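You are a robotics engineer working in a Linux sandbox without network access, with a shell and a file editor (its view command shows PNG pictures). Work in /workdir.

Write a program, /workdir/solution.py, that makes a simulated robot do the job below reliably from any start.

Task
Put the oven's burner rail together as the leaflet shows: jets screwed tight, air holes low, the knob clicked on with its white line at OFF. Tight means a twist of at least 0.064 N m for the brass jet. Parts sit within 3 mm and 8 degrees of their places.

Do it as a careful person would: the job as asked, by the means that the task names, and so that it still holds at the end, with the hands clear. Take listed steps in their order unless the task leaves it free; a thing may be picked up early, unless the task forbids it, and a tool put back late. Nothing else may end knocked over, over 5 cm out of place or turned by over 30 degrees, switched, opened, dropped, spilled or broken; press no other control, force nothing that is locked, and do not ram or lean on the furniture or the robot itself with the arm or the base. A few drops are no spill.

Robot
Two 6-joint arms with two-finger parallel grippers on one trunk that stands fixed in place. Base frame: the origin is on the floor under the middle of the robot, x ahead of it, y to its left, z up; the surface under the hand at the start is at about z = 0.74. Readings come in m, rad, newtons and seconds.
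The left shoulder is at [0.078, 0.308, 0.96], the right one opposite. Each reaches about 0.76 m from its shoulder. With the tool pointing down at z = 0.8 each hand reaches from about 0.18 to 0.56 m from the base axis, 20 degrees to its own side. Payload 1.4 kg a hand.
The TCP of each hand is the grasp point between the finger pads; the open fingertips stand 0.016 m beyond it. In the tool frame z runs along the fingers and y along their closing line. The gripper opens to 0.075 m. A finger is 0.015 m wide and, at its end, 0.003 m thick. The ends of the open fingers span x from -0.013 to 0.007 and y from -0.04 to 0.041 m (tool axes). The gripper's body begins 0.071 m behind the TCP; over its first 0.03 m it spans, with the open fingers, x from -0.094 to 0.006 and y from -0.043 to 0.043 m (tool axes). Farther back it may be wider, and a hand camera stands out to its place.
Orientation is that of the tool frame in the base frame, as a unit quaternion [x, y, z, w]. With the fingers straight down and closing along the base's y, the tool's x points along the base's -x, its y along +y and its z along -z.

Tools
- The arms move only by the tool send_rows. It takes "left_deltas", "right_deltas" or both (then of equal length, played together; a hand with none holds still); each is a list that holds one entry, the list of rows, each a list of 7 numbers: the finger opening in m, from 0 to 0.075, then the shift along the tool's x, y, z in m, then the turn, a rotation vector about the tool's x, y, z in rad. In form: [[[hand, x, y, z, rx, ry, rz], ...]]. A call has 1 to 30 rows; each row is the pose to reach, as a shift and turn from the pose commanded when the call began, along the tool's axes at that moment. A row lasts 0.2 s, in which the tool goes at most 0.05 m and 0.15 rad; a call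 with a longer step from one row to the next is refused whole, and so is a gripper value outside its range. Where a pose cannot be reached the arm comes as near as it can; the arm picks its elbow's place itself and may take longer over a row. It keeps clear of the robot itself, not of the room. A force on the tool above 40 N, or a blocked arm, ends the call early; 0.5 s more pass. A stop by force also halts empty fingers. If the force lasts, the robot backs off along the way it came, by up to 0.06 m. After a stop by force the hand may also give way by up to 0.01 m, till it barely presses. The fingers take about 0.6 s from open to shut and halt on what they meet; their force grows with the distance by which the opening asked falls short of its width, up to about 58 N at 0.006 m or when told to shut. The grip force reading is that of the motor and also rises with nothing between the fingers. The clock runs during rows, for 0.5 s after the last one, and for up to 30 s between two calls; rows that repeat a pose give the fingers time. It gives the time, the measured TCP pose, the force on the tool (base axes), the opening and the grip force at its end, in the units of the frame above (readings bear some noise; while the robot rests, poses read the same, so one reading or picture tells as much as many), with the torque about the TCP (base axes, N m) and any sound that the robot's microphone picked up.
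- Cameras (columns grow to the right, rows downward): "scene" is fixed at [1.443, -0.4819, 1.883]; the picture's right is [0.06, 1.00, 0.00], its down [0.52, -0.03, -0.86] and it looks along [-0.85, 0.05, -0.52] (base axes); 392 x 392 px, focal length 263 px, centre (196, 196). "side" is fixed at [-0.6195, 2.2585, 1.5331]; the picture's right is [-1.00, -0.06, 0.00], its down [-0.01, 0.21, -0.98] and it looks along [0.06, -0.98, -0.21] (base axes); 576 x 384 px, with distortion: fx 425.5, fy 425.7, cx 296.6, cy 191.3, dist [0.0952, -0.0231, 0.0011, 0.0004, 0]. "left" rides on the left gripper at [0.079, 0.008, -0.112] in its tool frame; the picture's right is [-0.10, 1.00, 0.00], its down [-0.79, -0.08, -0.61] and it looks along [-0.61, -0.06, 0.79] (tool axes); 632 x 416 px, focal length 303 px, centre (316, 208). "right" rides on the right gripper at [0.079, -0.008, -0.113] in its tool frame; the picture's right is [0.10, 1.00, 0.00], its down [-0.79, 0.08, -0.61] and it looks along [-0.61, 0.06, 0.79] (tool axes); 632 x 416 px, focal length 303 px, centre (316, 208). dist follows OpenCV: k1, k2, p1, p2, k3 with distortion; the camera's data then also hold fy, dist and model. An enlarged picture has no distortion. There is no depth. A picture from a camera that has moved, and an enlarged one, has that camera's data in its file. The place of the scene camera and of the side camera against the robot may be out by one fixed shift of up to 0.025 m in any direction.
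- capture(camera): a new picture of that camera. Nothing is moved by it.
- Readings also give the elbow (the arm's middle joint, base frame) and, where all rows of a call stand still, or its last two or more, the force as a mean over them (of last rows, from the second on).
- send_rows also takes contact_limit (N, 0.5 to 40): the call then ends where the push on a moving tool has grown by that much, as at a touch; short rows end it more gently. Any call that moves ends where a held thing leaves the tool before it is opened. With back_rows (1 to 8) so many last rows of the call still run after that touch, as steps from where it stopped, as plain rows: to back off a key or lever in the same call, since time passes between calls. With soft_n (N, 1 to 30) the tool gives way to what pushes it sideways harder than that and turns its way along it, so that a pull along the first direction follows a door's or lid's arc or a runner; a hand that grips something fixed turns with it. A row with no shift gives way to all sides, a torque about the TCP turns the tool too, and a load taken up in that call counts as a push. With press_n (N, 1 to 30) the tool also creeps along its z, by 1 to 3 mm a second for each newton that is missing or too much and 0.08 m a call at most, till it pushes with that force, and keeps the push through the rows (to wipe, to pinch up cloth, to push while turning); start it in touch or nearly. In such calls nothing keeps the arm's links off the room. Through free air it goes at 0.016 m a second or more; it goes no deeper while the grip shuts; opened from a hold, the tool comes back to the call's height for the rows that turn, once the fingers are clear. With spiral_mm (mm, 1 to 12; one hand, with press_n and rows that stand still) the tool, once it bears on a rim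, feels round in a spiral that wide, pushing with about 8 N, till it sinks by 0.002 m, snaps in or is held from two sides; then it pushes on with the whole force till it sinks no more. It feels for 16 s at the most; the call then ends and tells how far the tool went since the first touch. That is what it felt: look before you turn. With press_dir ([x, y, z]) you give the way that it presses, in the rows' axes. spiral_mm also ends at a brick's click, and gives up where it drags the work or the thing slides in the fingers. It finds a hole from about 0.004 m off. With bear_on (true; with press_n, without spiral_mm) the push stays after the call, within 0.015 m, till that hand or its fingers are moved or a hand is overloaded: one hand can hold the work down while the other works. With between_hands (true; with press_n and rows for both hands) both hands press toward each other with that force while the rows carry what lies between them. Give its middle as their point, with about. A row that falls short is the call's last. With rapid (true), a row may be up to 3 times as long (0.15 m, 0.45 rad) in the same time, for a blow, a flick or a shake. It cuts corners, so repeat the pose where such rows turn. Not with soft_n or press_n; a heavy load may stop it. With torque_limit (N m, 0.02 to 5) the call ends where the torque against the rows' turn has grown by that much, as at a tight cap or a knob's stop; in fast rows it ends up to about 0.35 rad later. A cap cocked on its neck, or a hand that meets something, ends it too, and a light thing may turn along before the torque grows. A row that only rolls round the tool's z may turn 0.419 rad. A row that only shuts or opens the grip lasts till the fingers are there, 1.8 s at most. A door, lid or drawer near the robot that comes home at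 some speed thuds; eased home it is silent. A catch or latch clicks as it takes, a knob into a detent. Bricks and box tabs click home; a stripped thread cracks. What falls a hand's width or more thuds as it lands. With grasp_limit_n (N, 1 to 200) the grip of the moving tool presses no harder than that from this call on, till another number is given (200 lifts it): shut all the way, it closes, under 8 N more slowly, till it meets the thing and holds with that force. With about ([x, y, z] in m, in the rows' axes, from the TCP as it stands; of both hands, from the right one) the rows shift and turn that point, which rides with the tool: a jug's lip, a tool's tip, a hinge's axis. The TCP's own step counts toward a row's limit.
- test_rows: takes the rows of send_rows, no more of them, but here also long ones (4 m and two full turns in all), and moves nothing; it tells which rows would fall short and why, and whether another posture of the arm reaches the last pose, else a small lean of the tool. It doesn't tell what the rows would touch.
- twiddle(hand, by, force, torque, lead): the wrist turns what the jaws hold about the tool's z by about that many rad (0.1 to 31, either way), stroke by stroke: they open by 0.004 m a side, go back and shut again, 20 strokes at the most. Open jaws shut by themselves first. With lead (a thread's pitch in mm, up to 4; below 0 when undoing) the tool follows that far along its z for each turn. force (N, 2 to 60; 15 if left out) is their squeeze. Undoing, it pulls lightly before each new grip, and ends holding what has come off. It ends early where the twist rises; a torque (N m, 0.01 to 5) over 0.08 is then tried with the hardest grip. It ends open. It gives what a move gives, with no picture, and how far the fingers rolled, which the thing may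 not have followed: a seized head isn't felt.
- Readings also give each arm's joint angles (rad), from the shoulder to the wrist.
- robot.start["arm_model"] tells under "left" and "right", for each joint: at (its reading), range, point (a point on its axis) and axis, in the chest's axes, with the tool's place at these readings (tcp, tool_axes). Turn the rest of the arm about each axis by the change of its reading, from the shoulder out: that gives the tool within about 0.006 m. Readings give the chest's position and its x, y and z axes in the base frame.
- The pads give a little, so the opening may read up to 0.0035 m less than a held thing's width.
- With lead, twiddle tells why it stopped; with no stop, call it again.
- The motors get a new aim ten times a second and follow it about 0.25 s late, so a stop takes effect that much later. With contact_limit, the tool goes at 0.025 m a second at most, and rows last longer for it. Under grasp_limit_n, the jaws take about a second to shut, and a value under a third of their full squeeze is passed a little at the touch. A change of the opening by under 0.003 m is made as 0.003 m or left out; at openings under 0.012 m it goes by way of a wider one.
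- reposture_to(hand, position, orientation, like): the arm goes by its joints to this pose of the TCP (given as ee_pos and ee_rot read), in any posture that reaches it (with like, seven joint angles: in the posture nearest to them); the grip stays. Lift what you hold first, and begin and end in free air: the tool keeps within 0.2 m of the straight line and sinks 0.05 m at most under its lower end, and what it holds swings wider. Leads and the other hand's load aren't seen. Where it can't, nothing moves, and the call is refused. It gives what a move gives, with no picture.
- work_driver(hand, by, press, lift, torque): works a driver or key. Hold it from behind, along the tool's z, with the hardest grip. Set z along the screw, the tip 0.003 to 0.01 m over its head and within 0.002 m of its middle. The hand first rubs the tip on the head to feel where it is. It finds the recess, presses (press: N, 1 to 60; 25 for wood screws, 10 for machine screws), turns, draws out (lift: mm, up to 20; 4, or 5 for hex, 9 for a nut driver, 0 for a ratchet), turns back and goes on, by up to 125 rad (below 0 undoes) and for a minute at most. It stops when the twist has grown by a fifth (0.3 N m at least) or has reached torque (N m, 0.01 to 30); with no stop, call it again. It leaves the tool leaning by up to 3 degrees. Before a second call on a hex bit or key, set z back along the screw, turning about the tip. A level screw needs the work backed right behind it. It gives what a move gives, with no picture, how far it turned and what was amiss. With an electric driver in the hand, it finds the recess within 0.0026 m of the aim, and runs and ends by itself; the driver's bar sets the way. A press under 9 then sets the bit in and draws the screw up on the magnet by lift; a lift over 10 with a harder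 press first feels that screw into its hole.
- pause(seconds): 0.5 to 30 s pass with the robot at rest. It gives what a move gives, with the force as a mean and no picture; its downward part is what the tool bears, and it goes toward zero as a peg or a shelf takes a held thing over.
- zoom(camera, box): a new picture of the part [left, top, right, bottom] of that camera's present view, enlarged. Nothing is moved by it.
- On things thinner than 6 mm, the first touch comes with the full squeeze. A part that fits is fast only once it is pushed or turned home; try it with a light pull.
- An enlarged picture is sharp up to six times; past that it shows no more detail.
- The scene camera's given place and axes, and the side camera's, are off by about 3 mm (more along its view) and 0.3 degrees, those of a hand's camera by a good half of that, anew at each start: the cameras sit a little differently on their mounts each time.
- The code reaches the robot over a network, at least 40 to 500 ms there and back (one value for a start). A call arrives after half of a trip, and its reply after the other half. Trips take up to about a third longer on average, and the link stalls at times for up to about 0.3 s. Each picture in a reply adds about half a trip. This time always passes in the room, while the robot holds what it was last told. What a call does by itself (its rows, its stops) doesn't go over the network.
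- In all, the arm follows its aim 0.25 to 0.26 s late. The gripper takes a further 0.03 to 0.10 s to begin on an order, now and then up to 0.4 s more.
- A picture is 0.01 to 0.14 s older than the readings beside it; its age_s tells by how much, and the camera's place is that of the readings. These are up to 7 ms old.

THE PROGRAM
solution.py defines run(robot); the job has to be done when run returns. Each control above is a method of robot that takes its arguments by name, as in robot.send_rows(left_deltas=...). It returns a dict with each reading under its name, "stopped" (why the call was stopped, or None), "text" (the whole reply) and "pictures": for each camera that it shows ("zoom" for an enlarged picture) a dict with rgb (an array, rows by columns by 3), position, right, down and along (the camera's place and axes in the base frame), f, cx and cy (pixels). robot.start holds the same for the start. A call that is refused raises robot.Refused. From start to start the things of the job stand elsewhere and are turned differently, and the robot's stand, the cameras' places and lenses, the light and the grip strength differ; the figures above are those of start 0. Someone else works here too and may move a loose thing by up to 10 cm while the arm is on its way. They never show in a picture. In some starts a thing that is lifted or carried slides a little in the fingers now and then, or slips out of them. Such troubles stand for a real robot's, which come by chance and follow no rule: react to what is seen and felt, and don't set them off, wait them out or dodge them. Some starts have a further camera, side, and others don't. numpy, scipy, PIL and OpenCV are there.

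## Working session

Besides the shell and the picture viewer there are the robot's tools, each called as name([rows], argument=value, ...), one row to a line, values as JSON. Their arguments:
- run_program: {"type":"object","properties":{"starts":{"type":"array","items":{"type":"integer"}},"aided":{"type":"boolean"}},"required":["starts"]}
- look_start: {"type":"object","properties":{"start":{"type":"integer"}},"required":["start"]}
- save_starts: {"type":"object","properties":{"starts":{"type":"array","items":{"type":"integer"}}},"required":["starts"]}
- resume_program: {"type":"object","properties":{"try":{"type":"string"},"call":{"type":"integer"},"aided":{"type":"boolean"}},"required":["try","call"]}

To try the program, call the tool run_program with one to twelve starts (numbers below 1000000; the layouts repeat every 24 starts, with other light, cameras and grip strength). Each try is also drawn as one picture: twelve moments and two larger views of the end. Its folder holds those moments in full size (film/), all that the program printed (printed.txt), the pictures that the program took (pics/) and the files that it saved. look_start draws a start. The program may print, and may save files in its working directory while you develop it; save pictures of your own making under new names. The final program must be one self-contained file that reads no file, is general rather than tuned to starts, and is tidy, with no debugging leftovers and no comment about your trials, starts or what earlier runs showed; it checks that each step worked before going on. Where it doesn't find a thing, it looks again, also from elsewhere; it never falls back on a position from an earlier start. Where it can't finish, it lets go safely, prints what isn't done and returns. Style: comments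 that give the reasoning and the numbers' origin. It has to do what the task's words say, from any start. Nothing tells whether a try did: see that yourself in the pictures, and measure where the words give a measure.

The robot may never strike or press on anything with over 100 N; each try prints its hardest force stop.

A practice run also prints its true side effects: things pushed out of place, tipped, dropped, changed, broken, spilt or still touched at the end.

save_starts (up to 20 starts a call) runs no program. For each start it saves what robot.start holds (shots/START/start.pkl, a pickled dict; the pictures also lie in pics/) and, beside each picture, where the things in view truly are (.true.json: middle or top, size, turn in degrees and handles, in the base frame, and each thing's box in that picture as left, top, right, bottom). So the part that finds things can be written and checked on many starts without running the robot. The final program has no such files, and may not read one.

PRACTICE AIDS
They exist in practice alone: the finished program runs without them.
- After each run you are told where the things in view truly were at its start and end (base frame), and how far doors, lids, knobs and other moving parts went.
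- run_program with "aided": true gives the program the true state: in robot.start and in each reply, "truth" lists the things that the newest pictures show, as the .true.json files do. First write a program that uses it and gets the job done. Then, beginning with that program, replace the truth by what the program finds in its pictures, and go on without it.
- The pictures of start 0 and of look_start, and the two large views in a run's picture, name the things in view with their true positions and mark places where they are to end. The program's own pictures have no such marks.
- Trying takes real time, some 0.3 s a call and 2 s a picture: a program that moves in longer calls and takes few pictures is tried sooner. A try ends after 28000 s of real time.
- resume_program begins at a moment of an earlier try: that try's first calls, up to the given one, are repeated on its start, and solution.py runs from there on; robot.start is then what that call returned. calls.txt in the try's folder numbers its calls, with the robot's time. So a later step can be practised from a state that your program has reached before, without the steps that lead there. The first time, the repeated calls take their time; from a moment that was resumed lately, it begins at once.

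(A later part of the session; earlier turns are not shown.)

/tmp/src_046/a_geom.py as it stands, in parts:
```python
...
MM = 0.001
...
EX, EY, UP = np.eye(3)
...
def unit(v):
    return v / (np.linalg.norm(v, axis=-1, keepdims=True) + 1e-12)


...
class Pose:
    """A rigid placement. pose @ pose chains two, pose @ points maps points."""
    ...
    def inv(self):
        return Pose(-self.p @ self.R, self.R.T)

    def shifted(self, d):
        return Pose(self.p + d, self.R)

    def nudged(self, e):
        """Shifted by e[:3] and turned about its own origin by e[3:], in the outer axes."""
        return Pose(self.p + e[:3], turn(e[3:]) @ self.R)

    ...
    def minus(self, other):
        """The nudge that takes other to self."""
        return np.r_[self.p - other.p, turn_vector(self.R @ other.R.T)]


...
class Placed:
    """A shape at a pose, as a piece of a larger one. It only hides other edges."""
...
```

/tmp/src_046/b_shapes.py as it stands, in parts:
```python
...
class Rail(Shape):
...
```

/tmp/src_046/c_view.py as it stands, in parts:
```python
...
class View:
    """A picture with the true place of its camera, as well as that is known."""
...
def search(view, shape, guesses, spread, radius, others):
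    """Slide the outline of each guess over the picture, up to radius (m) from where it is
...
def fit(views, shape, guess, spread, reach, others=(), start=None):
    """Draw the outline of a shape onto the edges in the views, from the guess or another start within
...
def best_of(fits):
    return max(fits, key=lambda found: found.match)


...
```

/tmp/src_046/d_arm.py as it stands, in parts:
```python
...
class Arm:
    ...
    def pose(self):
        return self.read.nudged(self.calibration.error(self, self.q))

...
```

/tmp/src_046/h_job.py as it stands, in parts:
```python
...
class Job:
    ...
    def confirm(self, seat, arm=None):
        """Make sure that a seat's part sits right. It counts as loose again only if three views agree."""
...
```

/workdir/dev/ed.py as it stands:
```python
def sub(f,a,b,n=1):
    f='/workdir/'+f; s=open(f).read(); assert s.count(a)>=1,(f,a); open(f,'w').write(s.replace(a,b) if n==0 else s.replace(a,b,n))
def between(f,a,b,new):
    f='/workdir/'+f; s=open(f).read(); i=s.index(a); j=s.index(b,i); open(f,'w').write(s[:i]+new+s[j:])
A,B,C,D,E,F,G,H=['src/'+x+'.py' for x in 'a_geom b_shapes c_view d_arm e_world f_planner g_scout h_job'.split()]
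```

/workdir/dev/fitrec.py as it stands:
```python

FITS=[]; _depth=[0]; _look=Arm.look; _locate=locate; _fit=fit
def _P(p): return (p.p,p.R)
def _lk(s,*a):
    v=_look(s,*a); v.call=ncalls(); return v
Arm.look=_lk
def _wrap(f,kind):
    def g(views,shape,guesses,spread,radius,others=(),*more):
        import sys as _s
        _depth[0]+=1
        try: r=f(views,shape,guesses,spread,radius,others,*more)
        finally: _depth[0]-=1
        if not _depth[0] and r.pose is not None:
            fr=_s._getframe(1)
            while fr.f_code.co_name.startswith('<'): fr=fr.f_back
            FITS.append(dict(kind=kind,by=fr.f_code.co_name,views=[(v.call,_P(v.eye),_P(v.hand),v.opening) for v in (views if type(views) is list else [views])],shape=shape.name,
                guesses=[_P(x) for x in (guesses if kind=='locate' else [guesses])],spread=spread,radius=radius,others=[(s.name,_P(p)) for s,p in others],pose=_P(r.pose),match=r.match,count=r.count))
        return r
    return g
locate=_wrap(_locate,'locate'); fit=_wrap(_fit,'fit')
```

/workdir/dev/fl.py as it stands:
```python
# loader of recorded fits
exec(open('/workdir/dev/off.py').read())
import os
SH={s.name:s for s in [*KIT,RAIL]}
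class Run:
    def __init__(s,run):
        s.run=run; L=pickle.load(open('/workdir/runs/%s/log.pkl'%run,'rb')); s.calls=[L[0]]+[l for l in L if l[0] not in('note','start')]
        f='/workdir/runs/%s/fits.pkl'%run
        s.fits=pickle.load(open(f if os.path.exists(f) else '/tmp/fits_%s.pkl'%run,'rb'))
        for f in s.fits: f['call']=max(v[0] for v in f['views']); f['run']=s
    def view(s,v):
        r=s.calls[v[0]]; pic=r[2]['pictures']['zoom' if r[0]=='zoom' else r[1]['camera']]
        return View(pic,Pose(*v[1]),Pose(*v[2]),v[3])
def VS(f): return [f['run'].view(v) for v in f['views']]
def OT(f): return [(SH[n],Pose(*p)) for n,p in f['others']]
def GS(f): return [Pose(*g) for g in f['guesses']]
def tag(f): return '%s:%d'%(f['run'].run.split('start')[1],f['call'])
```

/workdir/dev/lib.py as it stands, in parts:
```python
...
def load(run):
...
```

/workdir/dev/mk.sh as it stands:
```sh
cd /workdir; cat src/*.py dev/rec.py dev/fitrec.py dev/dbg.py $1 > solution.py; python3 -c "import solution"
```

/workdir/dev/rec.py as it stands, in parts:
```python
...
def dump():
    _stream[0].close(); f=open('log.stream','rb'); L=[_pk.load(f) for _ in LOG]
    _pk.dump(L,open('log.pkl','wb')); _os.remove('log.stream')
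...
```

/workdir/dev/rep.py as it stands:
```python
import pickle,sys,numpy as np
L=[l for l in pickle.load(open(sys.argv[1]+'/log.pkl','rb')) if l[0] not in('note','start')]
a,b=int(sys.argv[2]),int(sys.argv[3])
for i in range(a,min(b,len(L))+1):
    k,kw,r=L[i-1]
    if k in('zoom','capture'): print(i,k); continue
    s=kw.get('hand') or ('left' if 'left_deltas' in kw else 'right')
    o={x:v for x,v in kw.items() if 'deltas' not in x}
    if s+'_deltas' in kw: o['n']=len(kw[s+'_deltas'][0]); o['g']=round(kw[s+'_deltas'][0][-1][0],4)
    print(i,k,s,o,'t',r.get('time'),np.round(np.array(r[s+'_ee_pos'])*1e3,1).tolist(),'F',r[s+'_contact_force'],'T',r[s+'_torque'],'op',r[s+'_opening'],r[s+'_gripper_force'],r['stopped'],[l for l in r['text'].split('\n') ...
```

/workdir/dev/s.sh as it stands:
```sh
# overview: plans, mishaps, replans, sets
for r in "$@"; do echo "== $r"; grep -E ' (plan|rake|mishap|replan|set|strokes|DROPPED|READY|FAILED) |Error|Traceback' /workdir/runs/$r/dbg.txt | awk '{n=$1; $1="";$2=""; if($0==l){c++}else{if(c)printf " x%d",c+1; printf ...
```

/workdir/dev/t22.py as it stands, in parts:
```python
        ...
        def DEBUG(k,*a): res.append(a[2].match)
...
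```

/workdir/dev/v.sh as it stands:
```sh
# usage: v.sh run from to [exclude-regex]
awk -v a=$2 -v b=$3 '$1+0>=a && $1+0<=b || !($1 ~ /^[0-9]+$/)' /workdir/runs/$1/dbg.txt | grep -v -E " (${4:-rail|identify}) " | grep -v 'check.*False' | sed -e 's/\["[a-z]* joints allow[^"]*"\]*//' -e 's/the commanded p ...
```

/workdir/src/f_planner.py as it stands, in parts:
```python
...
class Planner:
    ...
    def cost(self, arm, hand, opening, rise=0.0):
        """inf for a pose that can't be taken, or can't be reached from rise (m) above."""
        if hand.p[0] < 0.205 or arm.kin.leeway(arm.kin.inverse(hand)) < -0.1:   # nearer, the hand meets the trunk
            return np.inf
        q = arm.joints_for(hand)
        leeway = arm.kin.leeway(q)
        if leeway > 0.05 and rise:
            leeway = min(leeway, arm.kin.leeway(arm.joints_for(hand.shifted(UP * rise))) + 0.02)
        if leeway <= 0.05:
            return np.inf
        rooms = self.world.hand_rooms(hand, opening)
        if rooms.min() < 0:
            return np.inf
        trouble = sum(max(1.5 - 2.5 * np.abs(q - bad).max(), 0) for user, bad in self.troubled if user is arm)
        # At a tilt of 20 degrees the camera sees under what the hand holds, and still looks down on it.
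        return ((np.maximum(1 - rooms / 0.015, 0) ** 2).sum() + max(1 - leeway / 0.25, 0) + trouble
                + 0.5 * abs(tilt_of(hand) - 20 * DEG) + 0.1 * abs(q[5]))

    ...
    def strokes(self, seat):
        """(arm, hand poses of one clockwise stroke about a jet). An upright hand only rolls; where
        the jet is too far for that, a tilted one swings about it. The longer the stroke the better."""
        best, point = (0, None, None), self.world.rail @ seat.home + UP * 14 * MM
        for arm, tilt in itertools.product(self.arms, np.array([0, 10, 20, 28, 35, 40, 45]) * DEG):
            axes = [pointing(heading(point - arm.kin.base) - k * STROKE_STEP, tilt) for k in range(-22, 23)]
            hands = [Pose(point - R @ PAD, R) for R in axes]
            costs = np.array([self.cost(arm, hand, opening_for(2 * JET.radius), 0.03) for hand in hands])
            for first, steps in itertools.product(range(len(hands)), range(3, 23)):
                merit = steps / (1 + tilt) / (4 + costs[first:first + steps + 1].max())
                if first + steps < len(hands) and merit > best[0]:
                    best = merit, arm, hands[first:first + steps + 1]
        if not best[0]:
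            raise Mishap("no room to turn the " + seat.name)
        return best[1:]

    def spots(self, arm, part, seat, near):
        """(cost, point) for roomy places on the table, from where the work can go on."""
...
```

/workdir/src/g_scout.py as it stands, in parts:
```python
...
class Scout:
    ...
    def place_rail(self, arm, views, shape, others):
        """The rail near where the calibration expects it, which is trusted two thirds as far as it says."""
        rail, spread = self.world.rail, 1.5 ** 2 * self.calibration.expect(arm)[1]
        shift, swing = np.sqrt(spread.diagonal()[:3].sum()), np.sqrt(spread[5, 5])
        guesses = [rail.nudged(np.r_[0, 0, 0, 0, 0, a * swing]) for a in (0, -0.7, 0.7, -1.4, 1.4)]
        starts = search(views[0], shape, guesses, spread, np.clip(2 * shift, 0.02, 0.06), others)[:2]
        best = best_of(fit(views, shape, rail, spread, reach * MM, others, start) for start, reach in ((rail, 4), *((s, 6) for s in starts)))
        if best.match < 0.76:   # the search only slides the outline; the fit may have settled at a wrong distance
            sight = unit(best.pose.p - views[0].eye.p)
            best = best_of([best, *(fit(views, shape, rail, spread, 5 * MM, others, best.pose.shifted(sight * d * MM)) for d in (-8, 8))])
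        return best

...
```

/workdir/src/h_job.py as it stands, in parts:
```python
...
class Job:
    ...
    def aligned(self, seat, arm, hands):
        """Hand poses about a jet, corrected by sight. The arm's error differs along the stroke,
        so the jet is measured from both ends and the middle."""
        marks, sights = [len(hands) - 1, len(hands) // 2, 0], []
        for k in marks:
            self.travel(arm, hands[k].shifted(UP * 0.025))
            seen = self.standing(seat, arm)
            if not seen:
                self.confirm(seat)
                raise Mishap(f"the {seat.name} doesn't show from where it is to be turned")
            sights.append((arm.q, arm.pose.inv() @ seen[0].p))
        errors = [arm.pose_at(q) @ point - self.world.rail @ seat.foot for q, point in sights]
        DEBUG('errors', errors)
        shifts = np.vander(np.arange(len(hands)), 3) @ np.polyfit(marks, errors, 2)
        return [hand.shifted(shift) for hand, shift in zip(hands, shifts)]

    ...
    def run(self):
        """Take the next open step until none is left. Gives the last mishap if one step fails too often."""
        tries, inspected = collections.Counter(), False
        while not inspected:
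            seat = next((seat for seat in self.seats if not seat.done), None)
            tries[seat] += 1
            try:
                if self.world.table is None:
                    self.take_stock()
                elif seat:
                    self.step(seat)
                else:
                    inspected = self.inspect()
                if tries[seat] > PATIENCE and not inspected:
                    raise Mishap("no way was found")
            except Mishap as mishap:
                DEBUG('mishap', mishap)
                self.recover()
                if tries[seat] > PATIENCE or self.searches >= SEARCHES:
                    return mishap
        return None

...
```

```bash
cd /workdir; export OMP_NUM_THREADS=1; cat > dev/rails.py <<'E'
exec(open('/workdir/dev/fl.py').read())
D=pickle.load(open('/tmp/rails.pkl','rb'))
class _R:
    start=pickle.load(open('/workdir/runs/046_start229/log.pkl','rb'))[0][2]
SEATS={s.name:s for s in Job(_R()).seats}
def case(d):
    views=[View(p,Pose(*e),Pose(*h),o) for p,e,h,o in d['views']]
    shape=Rail(Placed(SEATS[n].shape,Pose(SEATS[n].foot if n==d['on'][-1] else SEATS[n].home)) for n in d['on'])
    return views,shape,Pose(*d['guess']),d['spread'],[(SH[n],Pose(*p)) for n,p in d['others']]
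def apart(views,a,b):
    """distance between two rail poses at the point under the hand"""
    X=a.inv()@(views[0].hand.p-UP*.02); return np.linalg.norm(a@X-b@X)*1e3
E
cat > /tmp/t3.py <<'E'
exec(open('/workdir/dev/rails.py').read())
k=int(sys.argv[1]); rng=np.random.default_rng(k); res={}
for d in [d for d in D if 0<d['match']<0.72][k::2]:
    views,shape,rail,spread,others=case(d); L=np.linalg.cholesky(spread); t=time.time()
    old=fit(views,shape,rail,spread,1.5*MM,others,Pose(*d['pose']))
    best=old
    for i in range(16):
        s=(rail if i%2 else best.pose).nudged(L@rng.normal(size=6)*(1 if i%2 else .6))
        f=fit(views,shape,rail,spread,rng.choice([5,8,12])*MM,others,s)
        if f.match>best.match: best=f
    res[d['tag']]=(best.pose.p,best.pose.R,best.match)
    way=best.pose.minus(rail)
    if best.match>old.match+.04: print(d['tag'],len(views),'%.2f %.2f -> %.2f apart %.1f; from guess %.1f mm maha %.1f'%(d['match'],old.match,best.match,apart(views,old.pose,best.pose),apart(views,rail,best.pose),way@np.linalg.solve(spread,way)),way[:3]*1e3,np.degrees(way[3:]),'%.1fs'%(time.time()-t),flush=True)
pickle.dump(res,open(f'/tmp/gold{k}.pkl','wb')); print(len(res))
E
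python3 /tmp/t3.py 0 > /tmp/o0.txt 2>&1 & python3 /tmp/t3.py 1 > /tmp/o1.txt 2>&1; wait; cat /tmp/o0.txt /tmp/o1.txt | sort
```

```text
211:676 2 0.61 0.61 -> 0.74 apart 0.4; from guess 1.6 mm maha 0.5 [ 0.5 -2.1  0.5] [-0.3 -0.1 -0. ] 10.4s
221:102 2 0.52 0.53 -> 0.85 apart 3.7; from guess 1.9 mm maha 0.5 [1.8 0.5 0.5] [-0.1  0.2  0.2] 9.9s
229:115 2 0.62 0.62 -> 0.87 apart 5.9; from guess 3.8 mm maha 0.7 [-1.2 -3.9  1.7] [-0.4 -0.   0. ] 5.4s
229:124 2 0.63 0.63 -> 0.88 apart 6.4; from guess 3.3 mm maha 1.6 [-0.4 -3.8  0.3] [-0.4  0.4  0.3] 5.6s
229:151 2 0.64 0.64 -> 0.88 apart 5.5; from guess 4.0 mm maha 3.8 [-0.  -4.1 -0.9] [-0.4  0.8  0.3] 5.5s
229:160 2 0.64 0.64 -> 0.88 apart 6.1; from guess 4.3 mm maha 4.6 [-0.5 -4.3 -1.3] [-0.4  0.9  0.3] 5.8s
229:169 2 0.63 0.62 -> 0.87 apart 5.9; from guess 4.6 mm maha 5.2 [-0.7 -4.6 -1.2] [-0.4  0.9  0.2] 5.6s
229:330 2 0.59 0.59 -> 0.81 apart 5.9; from guess 6.7 mm maha 9.4 [-1.6 -6.3 -2.3] [-0.4  1.  -0. ] 6.7s
229:97 2 0.46 0.57 -> 0.90 apart 1.2; from guess 2.4 mm maha 0.8 [-1.2 -1.8 -0.9] [-0.4  0.4  0.3] 5.4s
234:130 2 0.57 0.58 -> 0.88 apart 4.9; from guess 0.3 mm maha 0.1 [-0.4 -0.2  0.2] [-0.2  0.1 -0. ] 15.5s
74
74
```

```bash
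cd /workdir; export OMP_NUM_THREADS=1; cat > /tmp/t4.py <<'E'
exec(open('/workdir/dev/rails.py').read())
G={**pickle.load(open('/tmp/gold0.pkl','rb')),**pickle.load(open('/tmp/gold1.pkl','rb'))}
for d in D:
    if d['tag'] not in G or G[d['tag']][2]<d['match']+.08: continue
    views,shape,rail,spread,others=case(d); g=Pose(*G[d['tag']][:2]); o=d['tag']+' gold %.2f |'%G[d['tag']][2]
    F=lambda vs,r,s=None,sp=spread: fit(vs,shape,rail,sp,r*MM,others,s)
    for r in (1,2,4,8): o+=' r%d %.2f'%(r,F(views,r).match)
    o+=' | whole first'
    for r in (2,4,8): w=F(views[:1],r); o+=' %.2f>%.2f'%(w.match,F(views,1.5,w.pose).match)
    o+=' | tight'
    for k in (.3,.1): w=F(views,4,None,spread*k*k); o+=' %.2f'%F(views,1.5,w.pose).match
    o+=' | axes'
    for v in np.r_[np.eye(3),-np.eye(3)]: o+=' %.2f'%F(views,3,rail.shifted(rail.R@v*4*MM)).match
    print(o,np.sqrt(spread.diagonal())[:3]*1e3,flush=True)
E
python3 /tmp/t4.py
```

```text
211:676 gold 0.74 | r1 0.00 r2 0.00 r4 0.00 r8 0.00 | whole first 0.00>0.00 0.00>0.00 0.00>0.00 | tight 0.00 0.00 | axes 0.61 0.61 0.61 0.00 0.00 0.00 [3.8 3.5 2.6]
221:102 gold 0.85 | r1 0.59 r2 0.53 r4 0.52 r8 0.52 | whole first 0.61>0.53 0.60>0.53 0.60>0.53 | tight 0.85 0.85 | axes 0.40 0.85 0.85 0.43 0.42 0.53 [3.9 3.  3. ]
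221:623 gold 0.90 | r1 0.90 r2 0.90 r4 0.69 r8 0.56 | whole first 0.87>0.90 0.87>0.90 0.87>0.90 | tight 0.90 0.90 | axes 0.88 0.90 0.90 0.86 0.85 0.86 [3.3 3.  2.6]
229:97 gold 0.90 | r1 0.38 r2 0.56 r4 0.45 r8 0.46 | whole first 0.90>0.90 0.90>0.90 0.90>0.90 | tight 0.90 0.90 | axes 0.53 0.10 0.53 0.48 0.26 0.48 [4.6 4.4 3. ]
229:115 gold 0.87 | r1 0.48 r2 0.42 r4 0.58 r8 0.63 | whole first 0.87>0.87 0.87>0.87 0.87>0.87 | tight 0.62 0.87 | axes 0.47 0.19 0.62 0.27 0.45 0.33 [5.5 5.2 3.2]
229:124 gold 0.88 | r1 0.88 r2 0.88 r4 0.63 r8 0.64 | whole first 0.86>0.88 0.86>0.88 0.86>0.88 | tight 0.63 0.88 | axes 0.88 0.44 0.63 0.88 0.25 0.78 [3.6 3.4 2.9]
229:151 gold 0.88 | r1 0.88 r2 0.88 r4 0.63 r8 0.64 | whole first 0.85>0.88 0.85>0.88 0.85>0.88 | tight 0.64 0.88 | axes 0.88 0.45 0.64 0.88 0.11 0.79 [3.1 2.8 2.7]
229:160 gold 0.88 | r1 0.88 r2 0.88 r4 0.64 r8 0.65 | whole first 0.87>0.88 0.87>0.88 0.87>0.88 | tight 0.64 0.88 | axes 0.64 0.45 0.64 0.61 0.12 0.78 [3.  2.8 2.7]
229:169 gold 0.87 | r1 0.87 r2 0.63 r4 0.62 r8 0.63 | whole first 0.86>0.87 0.86>0.87 0.86>0.87 | tight 0.62 0.61 | axes 0.63 0.41 0.63 0.59 0.25 0.43 [3.  2.7 2.7]
229:187 gold 0.50 | r1 0.63 r2 0.63 r4 0.37 r8 0.37 | whole first 0.68>0.63 0.87>0.88 0.87>0.88 | tight 0.63 0.63 | axes 0.63 0.41 0.61 0.63 0.30 0.59 [3.  2.7 2.7]
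229:330 gold 0.81 | r1 0.59 r2 0.59 r4 0.59 r8 0.59 | whole first 0.79>0.81 0.82>0.81 0.82>0.81 | tight 0.59 0.59 | axes 0.59 0.37 0.45 0.59 0.81 0.30 [3.  2.7 2.6]
234:130 gold 0.88 | r1 0.91 r2 0.91 r4 0.57 r8 0.53 | whole first 0.93>0.91 0.93>0.91 0.90>0.91 | tight 0.91 0.91 | axes 0.57 0.91 0.91 0.58 0.58 0.58 [4.6 3.6 2.9]
```

```bash
cd /workdir; python3 - <<'E'
exec(open('/workdir/dev/ed.py').read())
between(G,"        if best.match < 0.76:","        return best\n\n    def sight_rail","""        if best.match < 0.8:
            # The fit may have settled at a wrong distance, which the search doesn't try. Or wrong edges in a close
            # view have drawn it off; they can't if the whole picture goes first, or if it is at first held fast.
            sight = unit(best.pose.p - views[0].eye.p)
            starts = [(best.pose.shifted(sight * d * MM), 5) for d in (-8, 8)]
            starts += [(fit(some, shape, rail, spread * k, 4 * MM, others).pose, 1.5) for some, k in ((views[:1], 1), (views, 0.01))]
            best = best_of([best, *(fit(views, shape, rail, spread, reach * MM, others, start) for start, reach in starts)])
""")
sub(H,"""            if not seen:
                self.confirm(seat)
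""","""            if not seen:
                self.planner.troubled.append(self.bound_for)
                self.confirm(seat)
""")
E
W=170 sh dev/v.sh 046_start221 352 395 'identify|vote|rail'; python3 dev/rep.py runs/046_start221 364 381 | cut -c1-330;  W=170 sh dev/v.sh 046_start234 470 495 'identify|vote|rail'
```

```text
353 1031s settle [-2.0,0.7,-0.3] w0.66 op36
354 1033s grip 16.6 33.2
355 1034s set [298.7,122.4,764.1] az-30 t10 el0
358 1058s settle [0.8,0.3,0.5] w0.07 op17
359 1058s hold 0.77 change [-0.2,0.8,-0.3] [0.0,0.5,0.1] at [-10.7,-0.7,17.0]
360 1062s at [-1.0,0.5,0.2] [0.0,-0.1,-0.2] F[-2.8,1.4,0.3] T[-0.01,-0.04,-0.07] op16.6  
364 1066s check brje 0.70 n119 [299.4,118.6,749.9] el0 (True,) true[292.0,122.0,749.0] y-120 t90
364 1066s plan right brje [294.8,121.3,761.6] az-31 t35 w18
367 1109s mishap the arm fell short
368 1110s plan right brje [294.8,121.3,761.6] az-31 t35 w18
373 1147s mishap the arm fell short
374 1149s plan right brje [297.8,122.3,760.6] az-31 t35 w18
376 1182s mishap the arm fell short
377 1183s plan right brje [297.8,122.3,760.6] az-31 t35 w18
379 1216s mishap the arm fell short
380 1218s plan left brje [301.7,120.0,760.5] az-31 t10 w18
386 1264s settle [-1.0,1.6,0.2] w-0.10 op36
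387 1264s check brje 0.73 n123 [299.3,119.2,749.6] el0 (True,) true[292.0,122.0,749.0] y-120 t90
389 1270s settle [0.4,0.2,0.5] w-0.58 op36
390 1272s grip 16.6 36.5
391 1273s set [339.9,80.6,762.3] az-45 t10 el0
394 1300s settle [0.1,-0.6,-0.5] w0.57 op17
395 1300s hold 0.78 change [0.4,-0.3,0.7] [0.0,-0.2,0.1] at [-8.7,-0.7,15.9]
364 zoom
365 send_rows left {'n': 21, 'g': 0.036} t 1101.6 [217.0, 494.4, 970.5] F [0.2, -0.3, -2.1] T [0.07, -0.02, 0.07] op 0.0365 0.0 None ["left joints allow a turn about the tool's z of: [1.396, -2.967]"]
366 send_rows right {'n': 26, 'g': 0.036} t 1107.6 [279.2, 122.7, 830.6] F [-0.9, -0.4, 1.6] T [-0.09, 0.1, 0.05] op 0.0363 0.0 None ["right hand out of reach, approached as far as the arm can: row 25 (row 25: the arm would meet the robot's body; short by 0.005 m and 0.0 rad)", "right joints allow a turn about the tool's z of: [
367 reposture_to right {'hand': 'right', 'position': [0.2792, 0.1227, 0.8306], 'like': [1.204, 1.018, 0.0, 0.918, 1.316, 2.14, 1.679], 'orientation': [0.21003287271707163, 0.9351463618593429, -0.08901393177056845, 0.2710424214586972]} t 1108.6 [278.7, 122.8, 830.9] F [-0.8, -0.5, 0.5] T [-0.01, 0.04, 0.01] op 0.0363 0.1 None []
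368 send_rows right {'n': 4, 'g': 0.036} t 1110.2 [278.3, 121.3, 860.4] F [0.0, 0.0, -4.4] T [0.06, -0.06, -0.03] op 0.0363 0.0 None ["right joints allow a turn about the tool's z of: [0.349, -0.175]"]
369 send_rows right {'n': 7, 'g': 0.036} t 1142.3 [281.0, 123.2, 833.8] F [0.3, 0.8, 0.7] T [-0.02, 0.13, 0.02] op 0.0363 0.0 None ["right joints allow a turn about the tool's z of: [0.349, -0.698]"]
370 pause right {'seconds': 0.6} t 1143.7 [281.1, 123.2, 833.7] F [0.3, 1.4, 1.2] T [-0.04, 0.1, 0.07] op 0.0363 0.0 None []
371 capture
372 send_rows right {'n': 21, 'g': 0.036} t 1146.3 [281.2, 125.4, 824.2] F [2.0, 2.5, 1.9] T [-0.02, 0.06, 0.0] op 0.0363 0.1 None ["right hand out of reach, approached as far as the arm can: row 2 (row 2: the arm would meet the robot's body; short by 0.005 m and 0.0 rad)", "right joints allow a turn about the tool's z of: [0.34
373 reposture_to right {'hand': 'right', 'position': [0.2812, 0.1254, 0.8242], 'like': [1.203, 1.009, 0.0, 0.958, 1.262, 2.142, 1.679], 'orientation': [0.21393219423993604, 0.9347037458614028, -0.07797528575100472, 0.2729135001285165]} t 1147.2 [281.3, 125.9, 824.3] F [1.6, 3.8, 0.6] T [-0.05, -0.03, -0.01] op 0.0363 0.0 None []
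374 send_rows right {'n': 4, 'g': 0.036} t 1148.9 [280.5, 126.0, 858.8] F [0.7, 0.6, -2.6] T [0.06, -0.05, 0.03] op 0.0363 0.1 None ["right joints allow a turn about the tool's z of: [0.349, -0.349]"]
375 send_rows right {'n': 7, 'g': 0.036} t 1180.5 [281.6, 123.9, 831.6] F [-0.3, -0.7, 3.0] T [-0.06, 0.12, 0.02] op 0.0363 0.1 None ["right hand out of reach, approached as far as the arm can: row 4 (row 4: the arm would meet the robot's body; short by 0.006 m and 0.0 rad)", "right joints allow a turn about the tool's z of: [0.
376 reposture_to right {'hand': 'right', 'position': [0.2816, 0.1239, 0.8316], 'like': [1.201, 1.018, 0.0, 0.915, 1.312, 2.143, 1.684], 'orientation': [0.21490524767405875, 0.9335883782677715, -0.08496253977811627, 0.2738792458729865]} t 1181.5 [281.5, 125.4, 832.1] F [1.6, 1.6, 1.0] T [0.02, 0.03, 0.0] op 0.0363 0.0 None []
377 send_rows right {'n': 4, 'g': 0.036} t 1183.2 [281.0, 123.2, 865.1] F [-0.4, -2.0, -3.0] T [0.07, -0.06, -0.01] op 0.0363 0.0 None ["right joints allow a turn about the tool's z of: [0.349, -0.349]"]
378 send_rows right {'n': 7, 'g': 0.036} t 1214.8 [281.1, 121.9, 832.1] F [-0.6, -0.3, 2.0] T [-0.03, 0.14, 0.02] op 0.0363 0.1 None ["right hand out of reach, approached as far as the arm can: row 4 (row 4: the arm would meet the robot's body; short by 0.004 m and 0.0 rad)", "right joints allow a turn about the tool's z of: [0.
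379 reposture_to right {'hand': 'right', 'position': [0.2811, 0.1219, 0.8321], 'like': [1.201, 1.009, 0.0, 0.93, 1.309, 2.145, 1.689], 'orientation': [0.216994575203429, 0.932976675874651, -0.08599785008062162, 0.27399315025686427]} t 1215.8 [280.9, 124.0, 832.3] F [0.4, 1.5, -0.2] T [0.01, -0.02, 0.01] op 0.0363 0.1 None []
380 send_rows right {'n': 4, 'g': 0.036} t 1217.7 [281.0, 124.1, 868.5] F [1.0, -1.2, -1.2] T [0.05, -0.02, -0.03] op 0.0363 0.1 None ["right joints allow a turn about the tool's z of: [0.349, -0.349]"]
381 send_rows right {'n': 25, 'g': 0.036} t 1250.1 [268.5, -418.8, 974.6] F [3.6, -1.2, 1.9] T [-0.04, 0.09, -0.06] op 0.0363 0.1 None ["right joints allow a turn about the tool's z of: [2.793, -1.571]"]
470 1380s settle [-2.3,-0.8,-3.8] w0.14 op36
472 1386s settle [2.0,-0.7,5.0] w-1.85 op36
474 1392s settle [1.5,0.0,3.2] w-1.70 op36
476 1397s settle [-1.9,-1.9,-6.1] w0.42 op36
478 1403s settle [-2.7,-2.1,-5.0] w0.52 op36
479 1405s stroke0 [-1.3,-1.4,-4.8] [-0.5,0.4,-0.1] F[-5.8,-2.3,-0.5] T[0.01,-0.1,-0.02] op16.7  
481 1408s stroke1 [-1.4,-1.0,-5.1] [-0.6,0.5,-2.7] F[-0.2,0.4,0.0] T[0.0,-0.05,-0.01] op16.7 (True,1) 
482 1409s mishap the way is out of reach
483 1411s strokes right [523.9,-70.3,802.7] az90 t20 .. [522.5,-65.5,802.7] az-57 t20
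487 1419s standing last jet 0.75 [-0.0,-0.1,-3.6] [-0.5,-0.3,-0.0] true[522.0,-65.0,789.0] y-77 t0
491 1429s standing last jet 0.80 [-0.2,-0.0,-3.1] [0.3,-0.5,0.0] true[522.0,-65.0,789.0] y-77 t0
495 1438s standing last jet 0.73 [-0.1,-0.5,-2.5] [0.5,-0.1,-0.0] true[522.0,-65.0,789.0] y-77 t0
495 1438s errors [[-2.1,0.3,1.2],[0.9,-0.4,-0.2],[0.9,2.3,-0.6]]
```

```bash
cd /workdir; T=70 sh dev/s.sh 046_start221 | cut -c1-80 | head -60; for r in runs/04[56]_*; do echo -n "$(basename $r | cut -c10-): $(grep -c ' plan ' $r/dbg.txt)/$(grep -c ' set ' $r/dbg.txt)/$(grep -c ' set .*el-\?0' $r/dbg.txt)  "; done
```

```text
== 046_start221

41 plan L brje [362,72,760] az-103 t40 w18
52 set [344,86,762] az60 t-32 el90
61 plan L brje [343,85,764] az-45 t20 w18
94 strokes L [506,206,803] az100 t-0 .. [507,204,803] az-54 t-0
149 plan L brje [245,171,760] az-99 t10 w18
155 replan [0. 0. 0.] [0. 0. 0.]
155 plan L brje [292,97,760] az24 t-0 w18
165 set [299,99,758] az-45 t-0 el0
174 plan R brje [305,94,759] az135 t45 w18
186 set [248,19,763] az0 t-32 el90
195 plan L brje [248,20,761] az-15 t-20 w18
257 mishap the middle jet didn't go on
279 strokes L [512,118,803] az76 t10 .. [512,120,803] az-78 t10
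345 plan L brje [307,211,760] az22 t10 w18
355 set [298,122,764] az-30 t10 el0
364 plan R brje [294,121,761] az-31 t35 w18
367 mishap the arm fell short
368 plan R brje [294,121,761] az-31 t35 w18
373 mishap the arm fell short
374 plan R brje [297,122,760] az-31 t35 w18
376 mishap the arm fell short
377 plan R brje [297,122,760] az-31 t35 w18
379 mishap the arm fell short
380 plan L brje [301,120,760] az-31 t10 w18
391 set [339,80,762] az-45 t10 el0
400 plan L brje [337,80,760] az-45 t35 w18
410 set [266,86,762] az45 t-38 el90
419 plan L brje [266,84,761] az-135 t28 w18
454 strokes L [510,32,802] az47 t20 .. [513,37,802] az-107 t20
509 plan L lomitu [478,403,809] az15 t20 w25
512 plan L lomitu [494,396,807] az15 t20 w25
550 plan L shmitu [362,344,785] az-0 t20 w25
582 plan L lomitu [295,270,806] az-105 t20 w25
591 plan L lomitu [296,272,806] az-105 t20 w25
623 plan L labuhe [488,-89,767] az-0 t35 w56
657 plan L smbuhe [345,-72,767] az-105 t20 w42
691 plan L labuhe [517,-79,766] az-45 t35 w56
695 replan [0. 0. 0.] [0. 0. 0.]
719 plan L labuhe [317,-149,767] az-120 t28 w56
757 plan L gakn [233,-97,770] az-76 t-0 w32
767 set [320,-21,769] az-60 t0 el90
776 plan L gakn [317,-22,771] az29 t28 w12
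153: 5/2/1  155: 19/6/2  160: 18/6/2  200: 18/5/2  202: 16/3/0  204: 16/5/1  206: 19/7/2  207: 16/4/0  211: 18/6/2  213: 16/4/1  216: 17/5/1  217: 16/3/0  218: 19/4/0  219: 18/6/3  220: 17/5/2  221: 25/7/3  222: 16/3/0  223: 16/4/1  225: 21/8/5  229: 2/1/0  233: 15/4/1  234: 17/5/1  
```

```bash
cd /workdir; python3 - <<'E'
import glob,re,collections
C=collections.Counter(); odd=[]
for f in sorted(glob.glob('runs/04[056]_*/dbg.txt')):
    seq=None
    def close():
        if not seq: return
        s=[x for x in seq if x[0]!='h']
        n=len(s); C['jets']+=1; C['strokes']+=n
        stops=[i for i,x in enumerate(s) if x[0]]
        tail=0
        while tail<n and s[n-1-tail][0]: tail+=1
        C['tail%d'%tail]+=1
        early=[i for i in stops if i<n-tail]; C['early']+=len(early)
        total=sum(x[1] for x in s)*7/360
        if early or tail!=2 or not 2.9<total<3.7: odd.append('%s turns %.2f %s'%(f[5:17],total,' '.join(('*' if x[0] else '')+str(x[1]) for x in s)))
        tot.append(total)
    tot=globals().setdefault('tot',[])
    for l in open(f):
        w=l.split()
        if len(w)<3: continue
        if w[2]=='strokes': close(); seq=[]
        if w[2]=='stroke1':
            m=re.search(r'\((True|False),(\d+)\)',l); seq.append((m[1]=='True',int(m[2])))
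    close()
print(C); print('\n'.join(odd)); import numpy as np; print(np.percentile(tot,[0,5,25,50,75,95,100]))
E
```

```text
Counter({'strokes': 939, 'jets': 97, 'tail2': 94, 'tail1': 2, 'tail0': 1, 'early': 0})
045_start202 turns 3.05 18 18 18 18 18 18 18 18 *13
045_start202 turns 0.08 *2 *2
046_start222 turns 2.33 20 20 20 20 20 20
046_start222 turns 0.70 18 *17 *1
046_start234 turns 3.01 22 22 22 22 22 22 22 *1
046_start234 turns 0.04 *1 *1
[0.03888889 2.99055556 3.05277778 3.07222222 3.11111111 3.19666667
 3.44166667]
```

```bash
cd /workdir; python3 - <<'E'
exec(open('/workdir/dev/ed.py').read())
sub(F,"trouble = sum(max(1.5 - 2.5 * np.abs(q - bad).max(), 0) for user, bad in self.troubled if user is arm)",
"""# One mishap may be chance; a second at the same pose costs more than another move.
        trouble = 1.5 * sum(max(1 - 1.5 * np.abs(q - bad).max(), 0) for user, bad in self.troubled if user is arm) ** 2""")
sub(H,"""            except Mishap as mishap:
                DEBUG('mishap', mishap)""","""            except (Mishap, np.linalg.LinAlgError) as mishap:
                DEBUG('mishap', mishap)""")
E
sh dev/mk.sh; cp -r src /tmp/src_047; rm -rf runs/04[0-4]_*/pics runs/0[0-3]*/pics
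```

```text
(no output)
```

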